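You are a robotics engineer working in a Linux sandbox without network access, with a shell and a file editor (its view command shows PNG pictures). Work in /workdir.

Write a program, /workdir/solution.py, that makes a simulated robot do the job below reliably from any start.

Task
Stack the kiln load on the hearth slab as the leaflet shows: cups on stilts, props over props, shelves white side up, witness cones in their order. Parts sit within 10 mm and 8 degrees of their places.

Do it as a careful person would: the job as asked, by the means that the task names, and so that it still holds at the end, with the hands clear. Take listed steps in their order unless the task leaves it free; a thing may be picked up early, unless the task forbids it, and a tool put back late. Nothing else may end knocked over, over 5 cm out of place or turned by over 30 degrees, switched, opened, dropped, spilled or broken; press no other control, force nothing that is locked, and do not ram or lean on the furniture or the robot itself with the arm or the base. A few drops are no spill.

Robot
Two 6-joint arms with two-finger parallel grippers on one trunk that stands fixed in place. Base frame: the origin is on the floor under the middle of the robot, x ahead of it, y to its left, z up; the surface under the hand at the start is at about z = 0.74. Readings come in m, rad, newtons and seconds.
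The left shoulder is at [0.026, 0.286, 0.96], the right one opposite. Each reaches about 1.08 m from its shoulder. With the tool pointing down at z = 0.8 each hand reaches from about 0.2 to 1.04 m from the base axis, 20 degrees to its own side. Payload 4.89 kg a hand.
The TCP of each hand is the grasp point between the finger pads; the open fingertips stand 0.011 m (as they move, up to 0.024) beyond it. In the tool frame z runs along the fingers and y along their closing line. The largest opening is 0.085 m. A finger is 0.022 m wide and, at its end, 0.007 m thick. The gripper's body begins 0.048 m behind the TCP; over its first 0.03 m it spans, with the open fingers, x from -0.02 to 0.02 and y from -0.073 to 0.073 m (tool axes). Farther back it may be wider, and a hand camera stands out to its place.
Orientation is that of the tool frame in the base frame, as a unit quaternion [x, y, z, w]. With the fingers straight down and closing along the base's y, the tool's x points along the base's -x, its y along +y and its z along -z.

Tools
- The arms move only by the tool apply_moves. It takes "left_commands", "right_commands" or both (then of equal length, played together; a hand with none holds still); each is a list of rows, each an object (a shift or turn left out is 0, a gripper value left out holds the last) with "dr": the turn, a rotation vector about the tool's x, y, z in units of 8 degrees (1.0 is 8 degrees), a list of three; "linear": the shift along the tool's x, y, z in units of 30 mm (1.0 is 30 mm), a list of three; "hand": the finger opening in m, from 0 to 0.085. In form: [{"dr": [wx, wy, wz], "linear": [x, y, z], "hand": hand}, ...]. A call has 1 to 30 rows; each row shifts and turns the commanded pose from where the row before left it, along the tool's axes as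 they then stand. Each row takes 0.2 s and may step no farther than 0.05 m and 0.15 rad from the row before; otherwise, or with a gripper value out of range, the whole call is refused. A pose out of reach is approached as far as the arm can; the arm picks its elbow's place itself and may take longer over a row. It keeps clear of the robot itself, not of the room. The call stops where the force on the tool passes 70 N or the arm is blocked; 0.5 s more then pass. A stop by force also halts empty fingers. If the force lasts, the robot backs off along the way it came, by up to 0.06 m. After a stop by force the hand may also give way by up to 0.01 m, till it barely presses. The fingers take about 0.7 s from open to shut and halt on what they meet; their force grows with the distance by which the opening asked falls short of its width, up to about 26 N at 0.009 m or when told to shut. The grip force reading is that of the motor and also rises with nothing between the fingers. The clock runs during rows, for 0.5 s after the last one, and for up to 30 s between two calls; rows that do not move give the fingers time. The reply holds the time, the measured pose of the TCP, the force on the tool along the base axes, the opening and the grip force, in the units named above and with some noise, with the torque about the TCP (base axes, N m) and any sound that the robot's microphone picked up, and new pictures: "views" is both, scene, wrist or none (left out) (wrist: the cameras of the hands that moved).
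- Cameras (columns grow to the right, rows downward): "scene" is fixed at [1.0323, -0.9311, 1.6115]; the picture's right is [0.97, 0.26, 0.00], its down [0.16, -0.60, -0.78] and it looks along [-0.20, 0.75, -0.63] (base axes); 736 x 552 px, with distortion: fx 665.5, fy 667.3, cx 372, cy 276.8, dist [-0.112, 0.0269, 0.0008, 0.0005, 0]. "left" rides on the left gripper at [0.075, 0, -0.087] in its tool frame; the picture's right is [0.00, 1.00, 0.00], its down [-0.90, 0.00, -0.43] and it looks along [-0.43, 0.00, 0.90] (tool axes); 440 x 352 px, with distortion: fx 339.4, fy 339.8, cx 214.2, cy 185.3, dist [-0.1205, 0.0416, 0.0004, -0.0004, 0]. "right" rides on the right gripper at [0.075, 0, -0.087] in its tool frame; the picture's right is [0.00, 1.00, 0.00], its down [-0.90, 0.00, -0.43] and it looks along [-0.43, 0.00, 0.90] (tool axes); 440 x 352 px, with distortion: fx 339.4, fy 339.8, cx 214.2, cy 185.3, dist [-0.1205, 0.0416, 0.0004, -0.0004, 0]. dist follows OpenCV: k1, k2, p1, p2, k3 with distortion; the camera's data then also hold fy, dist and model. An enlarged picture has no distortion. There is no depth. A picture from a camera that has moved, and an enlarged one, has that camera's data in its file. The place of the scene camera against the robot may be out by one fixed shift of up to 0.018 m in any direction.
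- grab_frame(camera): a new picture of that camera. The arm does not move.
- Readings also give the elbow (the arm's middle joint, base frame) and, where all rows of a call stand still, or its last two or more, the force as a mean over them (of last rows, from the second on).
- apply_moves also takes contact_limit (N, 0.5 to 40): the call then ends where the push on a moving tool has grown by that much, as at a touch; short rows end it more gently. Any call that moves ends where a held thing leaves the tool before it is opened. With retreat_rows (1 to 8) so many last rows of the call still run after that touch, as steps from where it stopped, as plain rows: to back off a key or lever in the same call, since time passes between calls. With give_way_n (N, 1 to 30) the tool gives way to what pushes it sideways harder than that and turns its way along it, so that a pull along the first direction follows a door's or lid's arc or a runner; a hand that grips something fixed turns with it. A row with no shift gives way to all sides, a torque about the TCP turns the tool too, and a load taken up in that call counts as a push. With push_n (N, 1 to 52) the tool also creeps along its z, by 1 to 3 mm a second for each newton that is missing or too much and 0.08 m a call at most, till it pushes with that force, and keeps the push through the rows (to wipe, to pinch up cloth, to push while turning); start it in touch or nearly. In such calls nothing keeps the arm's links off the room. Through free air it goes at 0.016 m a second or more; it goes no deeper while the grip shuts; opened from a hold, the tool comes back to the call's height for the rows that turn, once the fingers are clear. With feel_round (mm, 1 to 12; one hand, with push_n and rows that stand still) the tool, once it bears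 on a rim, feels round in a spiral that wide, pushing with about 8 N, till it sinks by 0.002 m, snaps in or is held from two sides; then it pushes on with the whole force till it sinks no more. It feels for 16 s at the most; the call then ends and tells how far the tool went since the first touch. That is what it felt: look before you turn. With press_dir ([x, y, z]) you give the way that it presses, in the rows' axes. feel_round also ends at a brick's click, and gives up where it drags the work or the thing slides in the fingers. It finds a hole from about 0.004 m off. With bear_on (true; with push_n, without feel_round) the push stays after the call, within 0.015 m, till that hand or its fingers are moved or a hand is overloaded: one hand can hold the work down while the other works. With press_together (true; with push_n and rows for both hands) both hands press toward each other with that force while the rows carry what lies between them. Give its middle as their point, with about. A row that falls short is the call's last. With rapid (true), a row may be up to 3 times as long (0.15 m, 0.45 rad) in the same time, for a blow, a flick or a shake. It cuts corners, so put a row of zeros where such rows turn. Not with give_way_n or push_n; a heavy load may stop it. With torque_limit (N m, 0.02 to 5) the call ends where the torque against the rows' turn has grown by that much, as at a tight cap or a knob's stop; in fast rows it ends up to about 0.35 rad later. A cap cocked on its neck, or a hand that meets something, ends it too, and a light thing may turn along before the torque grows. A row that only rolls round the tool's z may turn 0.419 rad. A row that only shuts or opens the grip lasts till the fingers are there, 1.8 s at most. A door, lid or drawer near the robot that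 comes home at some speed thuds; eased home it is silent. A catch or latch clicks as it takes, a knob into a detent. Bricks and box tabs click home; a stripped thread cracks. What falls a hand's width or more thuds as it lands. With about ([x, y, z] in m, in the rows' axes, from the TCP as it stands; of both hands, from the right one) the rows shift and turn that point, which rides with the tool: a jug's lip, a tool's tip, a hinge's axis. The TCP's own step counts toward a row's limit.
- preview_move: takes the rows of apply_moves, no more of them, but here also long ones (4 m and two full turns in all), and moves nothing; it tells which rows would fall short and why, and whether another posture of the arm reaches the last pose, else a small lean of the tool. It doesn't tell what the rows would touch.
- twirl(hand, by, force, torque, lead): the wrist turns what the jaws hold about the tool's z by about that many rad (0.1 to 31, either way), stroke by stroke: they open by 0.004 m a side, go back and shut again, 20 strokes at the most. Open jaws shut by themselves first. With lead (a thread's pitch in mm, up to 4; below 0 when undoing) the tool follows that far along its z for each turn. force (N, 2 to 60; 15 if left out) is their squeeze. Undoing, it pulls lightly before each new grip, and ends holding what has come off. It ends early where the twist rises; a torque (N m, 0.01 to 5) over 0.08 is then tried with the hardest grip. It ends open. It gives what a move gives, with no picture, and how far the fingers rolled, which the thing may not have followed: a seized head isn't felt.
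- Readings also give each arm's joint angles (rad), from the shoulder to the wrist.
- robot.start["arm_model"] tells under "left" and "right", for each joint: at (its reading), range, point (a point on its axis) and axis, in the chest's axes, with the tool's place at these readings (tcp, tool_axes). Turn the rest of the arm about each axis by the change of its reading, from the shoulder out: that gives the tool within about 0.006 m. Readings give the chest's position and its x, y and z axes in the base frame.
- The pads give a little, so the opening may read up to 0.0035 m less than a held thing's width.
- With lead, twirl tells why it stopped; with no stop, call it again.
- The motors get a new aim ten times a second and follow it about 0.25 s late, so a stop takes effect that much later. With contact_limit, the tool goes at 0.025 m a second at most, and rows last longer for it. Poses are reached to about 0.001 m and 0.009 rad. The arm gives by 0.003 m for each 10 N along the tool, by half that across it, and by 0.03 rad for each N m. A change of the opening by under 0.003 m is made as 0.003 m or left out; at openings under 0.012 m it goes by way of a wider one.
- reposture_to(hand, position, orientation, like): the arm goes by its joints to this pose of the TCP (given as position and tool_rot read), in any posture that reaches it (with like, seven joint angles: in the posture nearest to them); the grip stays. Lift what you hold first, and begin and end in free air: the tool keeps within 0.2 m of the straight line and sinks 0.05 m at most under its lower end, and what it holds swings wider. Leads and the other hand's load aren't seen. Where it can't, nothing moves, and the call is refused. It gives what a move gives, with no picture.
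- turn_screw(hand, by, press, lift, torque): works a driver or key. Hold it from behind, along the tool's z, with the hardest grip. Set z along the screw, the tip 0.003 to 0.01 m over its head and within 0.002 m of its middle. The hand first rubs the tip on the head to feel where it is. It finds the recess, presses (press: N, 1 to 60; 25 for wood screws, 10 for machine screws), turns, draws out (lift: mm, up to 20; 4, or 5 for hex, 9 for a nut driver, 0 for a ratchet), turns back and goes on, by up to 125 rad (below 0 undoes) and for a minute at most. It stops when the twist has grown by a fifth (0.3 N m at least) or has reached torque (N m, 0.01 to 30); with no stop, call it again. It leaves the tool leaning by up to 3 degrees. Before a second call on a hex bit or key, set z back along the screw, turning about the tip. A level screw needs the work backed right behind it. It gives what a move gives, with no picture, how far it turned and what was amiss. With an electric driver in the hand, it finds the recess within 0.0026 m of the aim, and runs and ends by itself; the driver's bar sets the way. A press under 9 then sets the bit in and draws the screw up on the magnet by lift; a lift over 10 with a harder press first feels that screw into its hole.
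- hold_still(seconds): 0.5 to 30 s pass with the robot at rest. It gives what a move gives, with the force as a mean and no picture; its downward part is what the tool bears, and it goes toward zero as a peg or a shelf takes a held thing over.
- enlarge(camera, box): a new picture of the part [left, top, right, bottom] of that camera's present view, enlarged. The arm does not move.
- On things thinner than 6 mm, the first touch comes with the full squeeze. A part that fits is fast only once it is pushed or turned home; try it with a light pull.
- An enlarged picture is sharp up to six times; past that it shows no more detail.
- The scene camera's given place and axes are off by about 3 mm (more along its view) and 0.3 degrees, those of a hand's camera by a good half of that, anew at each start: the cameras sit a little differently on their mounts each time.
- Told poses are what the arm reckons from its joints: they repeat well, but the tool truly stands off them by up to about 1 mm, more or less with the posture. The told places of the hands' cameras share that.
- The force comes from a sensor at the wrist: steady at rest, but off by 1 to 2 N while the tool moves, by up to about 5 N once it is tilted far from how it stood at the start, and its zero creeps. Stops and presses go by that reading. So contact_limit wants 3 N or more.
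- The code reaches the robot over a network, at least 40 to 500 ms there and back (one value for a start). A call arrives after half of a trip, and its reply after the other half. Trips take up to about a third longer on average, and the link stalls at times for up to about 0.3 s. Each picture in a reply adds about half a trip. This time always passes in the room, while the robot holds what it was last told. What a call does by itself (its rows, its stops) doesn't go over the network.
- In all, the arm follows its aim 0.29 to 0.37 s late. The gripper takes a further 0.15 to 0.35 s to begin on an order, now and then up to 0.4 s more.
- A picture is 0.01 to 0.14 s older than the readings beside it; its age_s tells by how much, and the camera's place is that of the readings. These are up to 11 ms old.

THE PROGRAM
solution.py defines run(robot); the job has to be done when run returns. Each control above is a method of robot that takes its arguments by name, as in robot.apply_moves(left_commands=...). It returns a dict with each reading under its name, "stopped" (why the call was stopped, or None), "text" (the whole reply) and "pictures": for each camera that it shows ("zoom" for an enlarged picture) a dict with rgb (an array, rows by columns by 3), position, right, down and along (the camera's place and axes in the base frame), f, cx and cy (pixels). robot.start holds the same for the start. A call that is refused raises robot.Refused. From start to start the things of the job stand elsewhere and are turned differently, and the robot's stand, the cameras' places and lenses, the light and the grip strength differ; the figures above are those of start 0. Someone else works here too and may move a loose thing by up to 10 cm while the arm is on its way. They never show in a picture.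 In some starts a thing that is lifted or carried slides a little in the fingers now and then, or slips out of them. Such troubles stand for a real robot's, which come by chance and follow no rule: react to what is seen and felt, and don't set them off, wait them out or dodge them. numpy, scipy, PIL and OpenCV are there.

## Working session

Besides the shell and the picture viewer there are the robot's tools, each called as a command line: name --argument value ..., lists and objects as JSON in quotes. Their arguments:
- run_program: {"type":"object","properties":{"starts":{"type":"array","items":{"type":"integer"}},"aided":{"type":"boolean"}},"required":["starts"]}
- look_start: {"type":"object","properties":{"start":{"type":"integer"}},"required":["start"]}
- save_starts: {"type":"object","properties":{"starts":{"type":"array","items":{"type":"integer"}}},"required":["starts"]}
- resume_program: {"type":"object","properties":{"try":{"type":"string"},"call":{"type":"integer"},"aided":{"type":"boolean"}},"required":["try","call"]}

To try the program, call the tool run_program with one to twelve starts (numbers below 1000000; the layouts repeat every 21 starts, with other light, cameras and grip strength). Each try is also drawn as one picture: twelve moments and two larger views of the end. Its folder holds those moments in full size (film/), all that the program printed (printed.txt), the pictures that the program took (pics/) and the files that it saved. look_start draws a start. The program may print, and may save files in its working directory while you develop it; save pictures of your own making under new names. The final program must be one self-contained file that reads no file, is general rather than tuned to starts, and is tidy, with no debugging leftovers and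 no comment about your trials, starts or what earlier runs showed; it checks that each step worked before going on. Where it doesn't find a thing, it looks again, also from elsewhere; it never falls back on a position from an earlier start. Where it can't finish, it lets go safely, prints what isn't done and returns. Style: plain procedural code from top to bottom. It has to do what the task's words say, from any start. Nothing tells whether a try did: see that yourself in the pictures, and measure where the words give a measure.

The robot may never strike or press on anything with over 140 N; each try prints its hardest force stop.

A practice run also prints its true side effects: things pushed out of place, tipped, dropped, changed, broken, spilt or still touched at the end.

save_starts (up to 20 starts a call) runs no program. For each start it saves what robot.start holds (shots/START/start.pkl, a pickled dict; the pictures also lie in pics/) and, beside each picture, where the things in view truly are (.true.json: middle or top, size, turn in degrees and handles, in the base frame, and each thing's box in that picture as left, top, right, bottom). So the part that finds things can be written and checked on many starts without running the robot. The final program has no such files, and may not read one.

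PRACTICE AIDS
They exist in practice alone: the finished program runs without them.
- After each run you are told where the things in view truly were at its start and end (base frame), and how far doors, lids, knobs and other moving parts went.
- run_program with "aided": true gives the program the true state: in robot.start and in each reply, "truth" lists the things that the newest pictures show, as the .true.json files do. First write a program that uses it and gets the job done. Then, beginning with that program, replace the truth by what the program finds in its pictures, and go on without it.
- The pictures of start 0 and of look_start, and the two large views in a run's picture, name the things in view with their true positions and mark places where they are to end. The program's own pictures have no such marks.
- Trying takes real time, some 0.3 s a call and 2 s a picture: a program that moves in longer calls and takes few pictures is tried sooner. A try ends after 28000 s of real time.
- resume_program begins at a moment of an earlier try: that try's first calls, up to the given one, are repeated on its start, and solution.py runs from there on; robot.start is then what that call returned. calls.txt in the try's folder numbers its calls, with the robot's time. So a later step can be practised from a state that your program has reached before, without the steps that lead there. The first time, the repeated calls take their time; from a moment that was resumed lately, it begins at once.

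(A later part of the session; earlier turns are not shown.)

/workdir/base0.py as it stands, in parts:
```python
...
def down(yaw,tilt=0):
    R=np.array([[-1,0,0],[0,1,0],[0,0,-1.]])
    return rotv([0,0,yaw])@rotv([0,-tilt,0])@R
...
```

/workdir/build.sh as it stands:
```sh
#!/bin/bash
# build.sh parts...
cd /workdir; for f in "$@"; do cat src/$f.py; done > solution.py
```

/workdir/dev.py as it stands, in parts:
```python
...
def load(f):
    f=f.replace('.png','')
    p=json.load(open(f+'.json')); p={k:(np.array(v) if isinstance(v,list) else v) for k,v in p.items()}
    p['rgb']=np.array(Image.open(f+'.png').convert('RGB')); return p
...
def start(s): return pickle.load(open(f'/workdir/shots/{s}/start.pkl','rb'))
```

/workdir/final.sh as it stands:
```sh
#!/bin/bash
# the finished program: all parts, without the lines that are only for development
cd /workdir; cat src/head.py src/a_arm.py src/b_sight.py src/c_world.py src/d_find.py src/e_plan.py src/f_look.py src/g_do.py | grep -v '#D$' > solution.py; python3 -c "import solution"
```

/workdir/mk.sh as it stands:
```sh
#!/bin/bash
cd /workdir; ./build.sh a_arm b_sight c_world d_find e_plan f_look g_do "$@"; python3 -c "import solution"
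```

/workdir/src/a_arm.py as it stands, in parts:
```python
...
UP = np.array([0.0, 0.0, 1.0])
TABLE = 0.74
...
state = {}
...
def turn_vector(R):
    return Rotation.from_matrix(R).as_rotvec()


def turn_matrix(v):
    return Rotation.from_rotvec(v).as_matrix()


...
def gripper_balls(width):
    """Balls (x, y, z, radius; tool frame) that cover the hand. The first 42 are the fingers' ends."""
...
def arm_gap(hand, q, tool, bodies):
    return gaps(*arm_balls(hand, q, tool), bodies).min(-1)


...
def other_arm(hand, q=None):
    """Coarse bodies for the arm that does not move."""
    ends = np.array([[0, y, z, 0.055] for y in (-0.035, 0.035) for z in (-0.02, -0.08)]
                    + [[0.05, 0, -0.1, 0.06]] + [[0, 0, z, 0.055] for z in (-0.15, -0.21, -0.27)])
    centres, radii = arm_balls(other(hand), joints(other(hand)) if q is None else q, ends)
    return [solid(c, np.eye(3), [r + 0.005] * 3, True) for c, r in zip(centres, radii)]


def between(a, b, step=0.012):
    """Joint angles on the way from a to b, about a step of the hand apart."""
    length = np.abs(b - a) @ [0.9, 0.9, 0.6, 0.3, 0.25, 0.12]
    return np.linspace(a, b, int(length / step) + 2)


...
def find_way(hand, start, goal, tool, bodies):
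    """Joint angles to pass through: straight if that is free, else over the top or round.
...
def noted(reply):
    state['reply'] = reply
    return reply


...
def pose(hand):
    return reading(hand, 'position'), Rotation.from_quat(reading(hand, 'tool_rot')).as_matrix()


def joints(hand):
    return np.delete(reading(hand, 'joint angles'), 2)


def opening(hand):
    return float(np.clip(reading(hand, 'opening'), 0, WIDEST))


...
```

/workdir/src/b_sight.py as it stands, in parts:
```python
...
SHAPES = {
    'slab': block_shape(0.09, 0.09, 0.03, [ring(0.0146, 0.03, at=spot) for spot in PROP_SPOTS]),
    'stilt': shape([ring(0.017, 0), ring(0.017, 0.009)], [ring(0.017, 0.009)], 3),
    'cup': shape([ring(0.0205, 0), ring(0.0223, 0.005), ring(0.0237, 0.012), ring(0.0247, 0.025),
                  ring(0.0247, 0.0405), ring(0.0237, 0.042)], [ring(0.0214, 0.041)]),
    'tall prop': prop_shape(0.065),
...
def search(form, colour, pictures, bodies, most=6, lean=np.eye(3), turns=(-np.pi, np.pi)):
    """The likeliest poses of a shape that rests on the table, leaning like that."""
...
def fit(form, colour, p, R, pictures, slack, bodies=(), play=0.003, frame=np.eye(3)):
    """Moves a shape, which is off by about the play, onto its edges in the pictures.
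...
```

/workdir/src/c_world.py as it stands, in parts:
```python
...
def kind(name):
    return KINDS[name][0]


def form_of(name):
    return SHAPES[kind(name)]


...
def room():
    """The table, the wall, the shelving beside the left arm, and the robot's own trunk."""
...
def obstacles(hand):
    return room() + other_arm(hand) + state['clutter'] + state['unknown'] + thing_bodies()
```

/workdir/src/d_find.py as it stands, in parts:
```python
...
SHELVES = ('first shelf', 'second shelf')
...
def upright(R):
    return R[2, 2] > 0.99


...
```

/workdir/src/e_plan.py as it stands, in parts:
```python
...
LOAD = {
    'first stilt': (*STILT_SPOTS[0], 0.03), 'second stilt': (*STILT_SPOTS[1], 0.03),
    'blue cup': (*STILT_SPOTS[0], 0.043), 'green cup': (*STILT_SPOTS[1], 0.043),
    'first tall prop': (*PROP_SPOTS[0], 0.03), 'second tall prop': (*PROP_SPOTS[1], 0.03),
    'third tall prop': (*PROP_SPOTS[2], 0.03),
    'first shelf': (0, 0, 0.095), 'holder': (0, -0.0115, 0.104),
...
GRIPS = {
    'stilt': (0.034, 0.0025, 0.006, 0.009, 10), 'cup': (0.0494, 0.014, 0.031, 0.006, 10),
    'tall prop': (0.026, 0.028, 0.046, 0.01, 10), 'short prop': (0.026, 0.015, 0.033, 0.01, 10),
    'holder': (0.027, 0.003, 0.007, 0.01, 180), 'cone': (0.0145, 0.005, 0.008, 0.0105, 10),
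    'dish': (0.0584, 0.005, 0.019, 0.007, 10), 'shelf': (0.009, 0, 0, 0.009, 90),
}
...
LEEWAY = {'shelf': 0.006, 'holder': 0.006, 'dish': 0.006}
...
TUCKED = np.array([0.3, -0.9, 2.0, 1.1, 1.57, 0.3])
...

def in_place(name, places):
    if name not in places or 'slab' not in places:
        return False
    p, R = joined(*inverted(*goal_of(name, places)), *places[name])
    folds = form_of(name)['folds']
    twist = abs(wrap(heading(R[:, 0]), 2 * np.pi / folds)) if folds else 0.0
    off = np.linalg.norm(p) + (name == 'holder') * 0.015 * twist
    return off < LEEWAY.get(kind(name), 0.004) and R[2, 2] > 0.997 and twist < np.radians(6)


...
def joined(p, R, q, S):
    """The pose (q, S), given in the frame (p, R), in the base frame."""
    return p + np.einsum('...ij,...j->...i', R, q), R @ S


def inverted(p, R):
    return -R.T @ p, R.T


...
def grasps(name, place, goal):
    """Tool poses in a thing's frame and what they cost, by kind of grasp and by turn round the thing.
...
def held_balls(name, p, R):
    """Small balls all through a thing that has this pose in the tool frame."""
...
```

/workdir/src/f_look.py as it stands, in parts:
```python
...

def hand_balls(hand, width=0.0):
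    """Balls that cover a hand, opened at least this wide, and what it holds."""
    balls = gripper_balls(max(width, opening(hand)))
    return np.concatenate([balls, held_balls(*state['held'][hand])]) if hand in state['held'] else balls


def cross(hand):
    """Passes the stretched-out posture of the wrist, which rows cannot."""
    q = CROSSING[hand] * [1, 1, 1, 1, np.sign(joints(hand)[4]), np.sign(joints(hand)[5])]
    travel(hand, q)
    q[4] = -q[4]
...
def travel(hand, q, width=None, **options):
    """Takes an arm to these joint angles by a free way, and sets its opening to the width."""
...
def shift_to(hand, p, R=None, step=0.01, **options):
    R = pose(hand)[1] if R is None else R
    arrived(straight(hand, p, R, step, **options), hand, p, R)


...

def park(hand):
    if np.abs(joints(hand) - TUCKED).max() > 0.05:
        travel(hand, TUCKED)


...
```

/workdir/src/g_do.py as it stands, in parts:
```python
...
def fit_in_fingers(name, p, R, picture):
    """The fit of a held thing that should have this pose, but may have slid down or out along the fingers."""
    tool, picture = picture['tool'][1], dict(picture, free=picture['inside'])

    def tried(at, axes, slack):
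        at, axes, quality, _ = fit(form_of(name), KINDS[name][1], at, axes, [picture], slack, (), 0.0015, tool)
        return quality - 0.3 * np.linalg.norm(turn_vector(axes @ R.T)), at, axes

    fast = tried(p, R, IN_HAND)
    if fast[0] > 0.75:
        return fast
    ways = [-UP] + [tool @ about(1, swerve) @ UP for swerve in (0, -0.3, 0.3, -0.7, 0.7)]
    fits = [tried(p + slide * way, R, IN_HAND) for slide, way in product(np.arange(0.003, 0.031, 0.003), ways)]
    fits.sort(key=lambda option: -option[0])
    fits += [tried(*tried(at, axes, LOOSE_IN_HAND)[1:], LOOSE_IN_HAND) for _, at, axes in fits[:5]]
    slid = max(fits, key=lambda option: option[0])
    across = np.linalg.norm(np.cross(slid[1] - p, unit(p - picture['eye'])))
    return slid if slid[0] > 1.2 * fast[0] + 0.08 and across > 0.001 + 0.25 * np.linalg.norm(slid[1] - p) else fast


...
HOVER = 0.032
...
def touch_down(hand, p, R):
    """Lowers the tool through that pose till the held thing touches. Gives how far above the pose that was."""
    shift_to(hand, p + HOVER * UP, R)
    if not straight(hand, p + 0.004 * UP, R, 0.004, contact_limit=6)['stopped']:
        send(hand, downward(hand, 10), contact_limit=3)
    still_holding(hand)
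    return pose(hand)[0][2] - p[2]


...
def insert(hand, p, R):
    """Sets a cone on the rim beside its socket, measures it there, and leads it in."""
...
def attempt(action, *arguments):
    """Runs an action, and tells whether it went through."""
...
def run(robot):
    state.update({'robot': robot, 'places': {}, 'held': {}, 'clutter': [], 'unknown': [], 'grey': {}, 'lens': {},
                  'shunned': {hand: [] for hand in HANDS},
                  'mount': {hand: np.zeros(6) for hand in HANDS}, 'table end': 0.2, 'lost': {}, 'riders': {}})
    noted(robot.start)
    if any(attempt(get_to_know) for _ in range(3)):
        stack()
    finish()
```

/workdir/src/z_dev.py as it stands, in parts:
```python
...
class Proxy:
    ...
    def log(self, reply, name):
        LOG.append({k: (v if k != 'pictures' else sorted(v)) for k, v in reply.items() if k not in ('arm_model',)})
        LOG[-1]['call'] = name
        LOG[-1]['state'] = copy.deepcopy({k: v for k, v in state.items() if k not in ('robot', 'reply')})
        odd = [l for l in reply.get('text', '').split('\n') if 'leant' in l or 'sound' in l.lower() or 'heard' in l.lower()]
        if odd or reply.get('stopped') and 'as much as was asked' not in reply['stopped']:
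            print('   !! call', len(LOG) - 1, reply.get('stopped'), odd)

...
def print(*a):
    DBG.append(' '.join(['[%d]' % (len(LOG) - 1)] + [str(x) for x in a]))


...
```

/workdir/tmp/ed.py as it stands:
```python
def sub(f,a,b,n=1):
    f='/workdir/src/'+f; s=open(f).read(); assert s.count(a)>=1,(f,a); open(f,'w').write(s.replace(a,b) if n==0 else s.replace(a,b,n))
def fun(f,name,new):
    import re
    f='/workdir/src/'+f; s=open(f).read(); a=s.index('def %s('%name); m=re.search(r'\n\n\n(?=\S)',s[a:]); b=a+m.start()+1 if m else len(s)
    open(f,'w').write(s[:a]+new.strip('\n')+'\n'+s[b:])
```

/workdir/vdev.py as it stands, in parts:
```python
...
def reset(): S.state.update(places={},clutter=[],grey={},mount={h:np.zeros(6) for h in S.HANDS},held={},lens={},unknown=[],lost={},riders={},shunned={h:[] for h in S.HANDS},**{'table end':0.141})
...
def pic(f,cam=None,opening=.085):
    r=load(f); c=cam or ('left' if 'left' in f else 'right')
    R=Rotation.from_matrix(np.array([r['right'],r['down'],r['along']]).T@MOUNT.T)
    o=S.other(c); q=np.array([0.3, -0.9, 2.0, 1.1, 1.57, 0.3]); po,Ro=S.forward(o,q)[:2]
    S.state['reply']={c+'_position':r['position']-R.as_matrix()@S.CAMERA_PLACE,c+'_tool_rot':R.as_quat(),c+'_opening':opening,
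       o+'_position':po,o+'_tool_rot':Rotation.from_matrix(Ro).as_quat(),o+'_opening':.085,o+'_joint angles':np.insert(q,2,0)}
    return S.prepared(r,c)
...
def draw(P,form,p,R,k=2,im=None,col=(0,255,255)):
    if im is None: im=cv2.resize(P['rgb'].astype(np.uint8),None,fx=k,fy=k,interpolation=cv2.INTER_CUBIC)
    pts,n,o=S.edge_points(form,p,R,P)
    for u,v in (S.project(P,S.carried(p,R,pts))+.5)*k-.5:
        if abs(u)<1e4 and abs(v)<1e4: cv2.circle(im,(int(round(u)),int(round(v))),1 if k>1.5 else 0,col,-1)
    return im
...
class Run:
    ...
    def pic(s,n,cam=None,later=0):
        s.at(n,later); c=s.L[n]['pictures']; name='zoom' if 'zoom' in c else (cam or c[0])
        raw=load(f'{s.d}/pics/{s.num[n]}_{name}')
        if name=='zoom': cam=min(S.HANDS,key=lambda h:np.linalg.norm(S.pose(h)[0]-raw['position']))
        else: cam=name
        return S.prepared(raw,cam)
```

View /workdir/tmp/m.png

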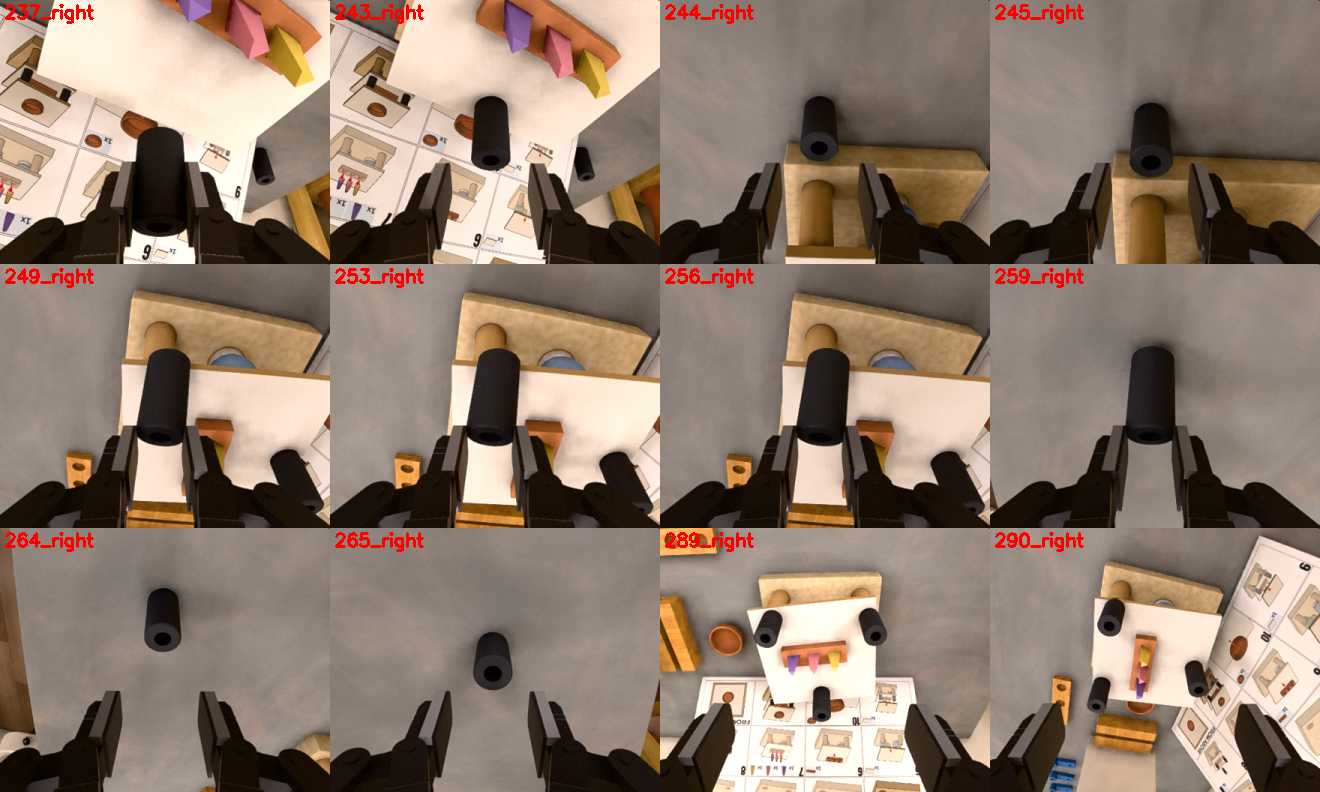

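```bash
cd /workdir && for r in 031 033 038 039 042 043 044 048; do python3 ev2.py $r 2>/dev/null; done | awk '/_start/{s=$1} /slid/{print s,$0}' | grep -v "cone slid" | python3 -c "
import sys,re
for l in sys.stdin:
    m=re.search(r'(\S+)\s+(\d+) t=\S+ (.*) slid \[(.*?)\] base \[(.*?)\] tilt (\S+) open (\S+)',l)
    if m and float(m[7])>0.003:
        w={'stilt':34,'cup':49.4,'prop':26,'holder':27,'dish':58.4,'shelf':9}[m[3].split()[-1]]
        if abs(float(m[7])*1000-w)<4: print(m[1],m[2],m[3],[round(float(x)) for x in m[4].split()],'tilt',m[6])
"
```

```text
031_start48 116 first shelf [-1, -1, 5] tilt 1
031_start48 134 holder [-1, 0, 4] tilt 0
033_start70 86 second tall prop [0, 1, 3] tilt 0
033_start71 112 first shelf [0, 0, 4] tilt 1
033_start71 236 second shelf [1, -1, 4] tilt 1
033_start73 111 first shelf [-1, -1, 4] tilt 1
033_start74 214 third short prop [0, 1, 18] tilt 1
033_start75 130 holder [1, 0, 5] tilt 2
033_start76 217 third short prop [1, 0, 4] tilt 0
39_start110 289 second shelf [-2, 1, 3] tilt 0
39_start121 41 second stilt [-1, 2, 1] tilt 0
39_start121 273 second shelf [0, -3, 7] tilt 1
39_start123 243 second shelf [-5, 0, 3] tilt 1
42_start126 235 second shelf [-5, 0, 4] tilt 0
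42_start131 110 second tall prop [0, 0, 3] tilt 1
42_start145 128 first shelf [-5, 0, 5] tilt 1
43_start138 133 holder [0, -1, 3] tilt 1
43_start139 131 first shelf [5, 0, 0] tilt 1
43_start141 116 first shelf [-2, 0, 3] tilt 1
43_start142 126 second tall prop [1, 2, 0] tilt 1
43_start143 122 first shelf [-2, -2, 0] tilt 2
43_start149 287 second shelf [6, -1, 4] tilt 1
43_start151 200 holder [-2, 2, -1] tilt 3
44_start150 173 first shelf [0, 0, 3] tilt 10
44_start152 299 second shelf [3, 0, 0] tilt 1
44_start155 145 first shelf [2, 1, -1] tilt 1
44_start165 112 first shelf [-6, 2, 2] tilt 1
44_start167 65 green cup [0, 0, 5] tilt 2
44_start174 158 first shelf [-3, -1, 8] tilt 1
44_start174 299 third short prop [0, -1, 30] tilt 0
48_start190 117 first shelf [0, 1, 3] tilt 0
48_start190 245 second shelf [6, 0, -1] tilt 0
```

```bash
cd /workdir && cat > tmp/s1.py <<'E'
from vdev import *
np.set_printoptions(precision=2,suppress=True,linewidth=200)
pic('runs/047_start190/pics/289_right')
for n in (249,253,256,259):
    P=pic('runs/047_start190/pics/%d_right'%n,opening=.0255)
    tp,tR=P['tool']; tilt=np.arccos(-tR[2,2])*np.sign(tR[2,0]) 
    gp,gR,c=S.grasps('second short prop',(np.array([.6,.1,.74]),np.eye(3)),(np.array([.7,0,.84]),np.eye(3)))
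    k=np.abs(gR[:,0,2]-tR[2]).sum(1).argmin()
    p,R=S.joined(tp,tR,*S.inverted(gp[k,0],gR[k,0]))
    q,at,ax=S.fit_in_fingers('second short prop',p,R,P)
    print(n,'tilt',np.degrees(tilt).round(),'q %.2f'%q,(at-p)*1000,np.degrees(S.turn_vector(ax@R.T)))
    best=max(((*S.fit(S.SHAPES['short prop'],'black',p-d*S.UP,R,[dict(P,free=P['inside'])],S.LOOSE_IN_HAND*2,(),0.003,tR),d) for d in np.arange(0.02,0.045,0.003)),key=lambda o:o[2])
    print('    free',round(best[2],2),(best[0]-p)*1000,(best[0]-p)@tR*1000,np.degrees(S.turn_vector(best[1]@R.T))@tR,best[4], 'foot z',best[0][2])
E
python3 -c "exec(open('tmp/s1.py').read())"
```

```text
249 tilt -13.0 q 0.36 [ 0.12 -0.17  0.48] [-0.06 -0.11  0.  ]
    free 0.5 [ -0.77   3.36 -34.41] [ 9.9   2.41 33.04] [-2.58 -0.48 -1.09] 0.034999999999999996 foot z 0.8428411632697954
253 tilt -12.0 q 0.36 [-0.12 -0.12  0.06] [-0.63 -1.    0.  ]
    free 0.49 [ -1.38   3.82 -34.61] [10.26  2.48 33.21] [-2.58  0.58  0.1 ] 0.034999999999999996 foot z 0.842369262072445
256 tilt -12.0 q 0.37 [-0.39 -0.04 -0.34] [-0.68 -1.06  0.  ]
    free 0.5 [ -1.55   3.5  -34.5 ] [10.21  2.1  33.11] [-2.43  0.11 -1.07] 0.034999999999999996 foot z 0.8423430407316913
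259 tilt -12.0 q 0.52 [-12.74   8.03 -29.57] [ 5.37  8.21 -0.66]
    free 0.5 [ -5.61   2.25 -34.37] [13.11 -0.64 32.33] [ 0.56  3.3  -0.83] 0.034999999999999996 foot z 0.7378885529000275
```

```bash
cd /workdir && cat > tmp/s2.py <<'E'
from vdev import *
np.set_printoptions(precision=2,suppress=True,linewidth=200)
pic('runs/047_start190/pics/289_right'); ims=[]
for n in (249,259):
    P=pic('runs/047_start190/pics/%d_right'%n,opening=.0255)
    tp,tR=P['tool']
    gp,gR,c=S.grasps('second short prop',(np.array([.6,.1,.74]),np.eye(3)),(np.array([.7,0,.84]),np.eye(3)))
    k=np.abs(gR[:,0,2]-tR[2]).sum(1).argmin()
    p,R=S.joined(tp,tR,*S.inverted(gp[k,0],gR[k,0]))
    F=[]
    for d in np.arange(0.02,0.045,0.003):
      for lean in (-0.12,0,0.12):
        for lean2 in (-0.12,0,0.12):
          T=S.turn_matrix(lean*tR[:,0]+lean2*tR[:,1]); top=p+(0.05-d)*S.UP
          F.append(S.fit(S.SHAPES['short prop'],'black',top-0.05*T@R[:,2],T@R,[dict(P,free=P['inside'])],S.LOOSE_IN_HAND,(),0.002,tR)+(d,lean,lean2))
    F.sort(key=lambda o:-o[2])
    for best in F[:3]: print('    free',round(best[2],2),(best[0]-p)@tR*1000,np.degrees(S.turn_vector(best[1]@R.T))@tR,best[4:], 'foot z',best[0][2])
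    ims.append(draw(P,S.SHAPES['short prop'],*F[0][:2],3)[300:900,500:950])
cv2.imwrite('tmp/m.png',np.hstack(ims)[...,::-1])
E
python3 -c "exec(open('tmp/s2.py').read())"
```

```text
    free 0.55 [14.76  5.82 32.22] [-7.42  8.89  0.61] (np.float64(0.034999999999999996), -0.12, 0.12) foot z 0.8425919700177542
    free 0.53 [13.53  5.93 33.25] [-7.45  7.15  0.76] (np.float64(0.03799999999999999), -0.12, 0.12) foot z 0.841854427960816
    free 0.48 [18.    6.61 39.01] [-7.14  7.01  0.67] (np.float64(0.044), -0.12, 0.12) foot z 0.8352637368005232
    free 0.53 [15.13 -0.41 32.45] [ 0.19  7.77 -0.22] (np.float64(0.034999999999999996), 0, 0.12) foot z 0.7373518713930907
    free 0.52 [14.34 -0.56 34.63] [0.07 8.54 0.11] (np.float64(0.03799999999999999), 0, 0.12) foot z 0.7353887521619896
    free 0.48 [14.52 -0.62 36.53] [ 0.44  4.92 -0.35] (np.float64(0.040999999999999995), 0, 0.12) foot z 0.7334913525903423
```

View /workdir/tmp/m.png

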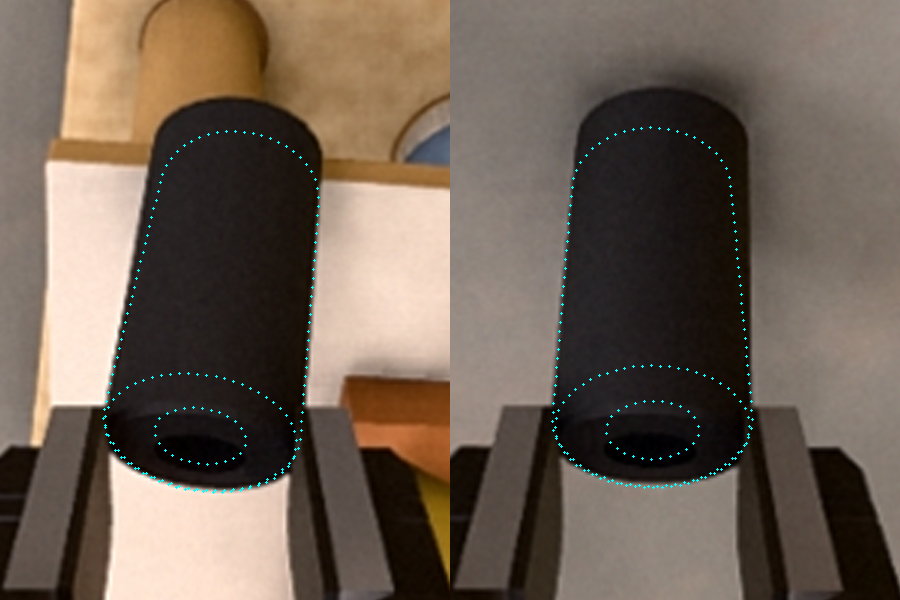

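```bash
cd /workdir && python3 - <<'E'
exec(open('tmp/ed.py').read())
fun('f_look.py','hand_balls','''
def hand_balls(hand, width=0.0):
    """Balls that cover a hand, opened at least this wide, and what it holds, with room for that to slide down."""
    balls = [gripper_balls(max(width, opening(hand)))]
    if hand in state['held']:
        name, p, R = state['held'][hand]
        slide = form_of(name)['height'] - GRIPS[kind(name)][1] - 0.012
        balls += [held_balls(name, p - down * R[:, 2], R) for down in {0.0, max(slide, 0.0)}]
    return np.concatenate(balls)
''')
sub('g_do.py','np.arange(0.003, 0.031, 0.003), ways','np.arange(0.003, 0.04, 0.003), ways')
sub('g_do.py','''    shift_to(hand, p + HOVER * UP, R)
    if not straight''','''    shift_to(hand, p + max(HOVER, pose(hand)[0][2] - p[2]) * UP, R)
    if not straight''')
sub('f_look.py','''def park(hand):
''','''def leave_shelving():
    """Swings the left arm inward from its shoulder, so that its wrist can pass the shelving's corner."""
    travel('left', np.r_[TUCKED[0], joints('left')[1:]])


def park(hand):
''')
sub('g_do.py','''    noted(robot.start)
''','''    noted(robot.start)
    attempt(leave_shelving)
''')
sub('e_plan.py','''def in_place(name, places):
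''','''def built_over(name, places):
    """Whether a later part stands on this shelf, or a later shelf lies over this part."""
    later = [part for part in list(LOAD)[list(LOAD).index(name) + 1:] if name in SHELVES or part in SHELVES]
    return any(places[part][0][2] > TABLE + 0.09 and upright(places[part][1]) for part in later if part in places)


def in_place(name, places):
    """Whether a part is well in its place, or at least within the task's limits where it is built over."""
''')
sub('e_plan.py','''    return off < LEEWAY.get(kind(name), 0.004) and R[2, 2] > 0.997 and twist < np.radians(6)
''','''    leeway, degrees = (0.009, 7.5) if built_over(name, places) else (LEEWAY.get(kind(name), 0.004), 6)
    return off < leeway and R[2, 2] > 0.997 and twist < np.radians(degrees)
''')
E
./final.sh; cat > tmp/s3.py <<'E'
import pickle,glob,numpy as np,sys
sys.path.insert(0,'/workdir')
from vdev import *
np.set_printoptions(precision=1,suppress=True,linewidth=200)
R=[(int(f.split('/')[-2]),pickle.load(open(f,'rb'))) for f in sorted(glob.glob('/workdir/shots/*/start.pkl'))]
R=[(s,{k:v for k,v in r.items() if k!='pictures'}) for s,r in R]
for d in glob.glob('runs/04[2348]*'): R.append((int(d.split('start')[-1]),pickle.load(open(d+'/log.pkl','rb'))[0]))
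out=[]
for s,r in R:
    reset(); S.state['reply']=r; S.state['table end']=0.19 if s%21==18 else 0.139; true=S.room()[2:3]; S.state['table end']=0.2
    tool=S.gripper_balls(.085); q0=S.joints('left'); q1=np.r_[0.3,q0[1:]]
    g=lambda way,b:min(S.arm_gap('left',S.between(a,c,0.004),tool,b).min() for a,c in zip(way[:-1],way[1:]))*1000 if way else np.nan
    w1=S.find_way('left',q0,q1,tool,S.obstacles('left'))
    S.state['unknown']=[S.LOW_ZONE]+S.HIGH_ZONES
    old=S.find_way('left',q0,S.TUCKED,tool,S.obstacles('left')); w2=S.find_way('left',q1,S.TUCKED,tool,S.obstacles('left'))
    out.append([s,g([q0,q0],true),g(old,true),g(w1,true),g(w2,true),g(w1,S.other_arm('left')),len(w1 or []),len(w2 or [])])
out=np.array(out); print(len(out)); print(out[np.argsort(out[:,2])[:8]]); print('min',out.min(0),'max',out.max(0))
E
python3 -c "exec(open('tmp/s3.py').read())"
```

```text
145
[[ 193.     9.6   -8.6    9.6   40.    40.     2.     2. ]
 [ 143.    -7.3   -7.3   -7.3   40.    40.     2.     2. ]
 [1057.    -2.9   -2.9   -2.9   40.    40.     2.     2. ]
 [1071.     5.3   -2.2    5.3   40.    40.     2.     2. ]
 [1078.    13.6   -1.8   13.6   40.    40.     2.     2. ]
 [1070.    -1.4   -1.5   -1.4   40.    40.     2.     2. ]
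 [  11.     6.7   -1.1    6.7   40.    40.     2.     2. ]
 [ 138.     7.1   -0.1    7.1   40.    40.     2.     2. ]]
min [ 0.  -7.3 -8.6 -7.3 25.8 40.   2.   2. ] max [999999.     40.     40.     40.     40.     40.      2.      2.]
```

```bash
cd /workdir && ./mk.sh z_dev
```

```text
(no output)
```

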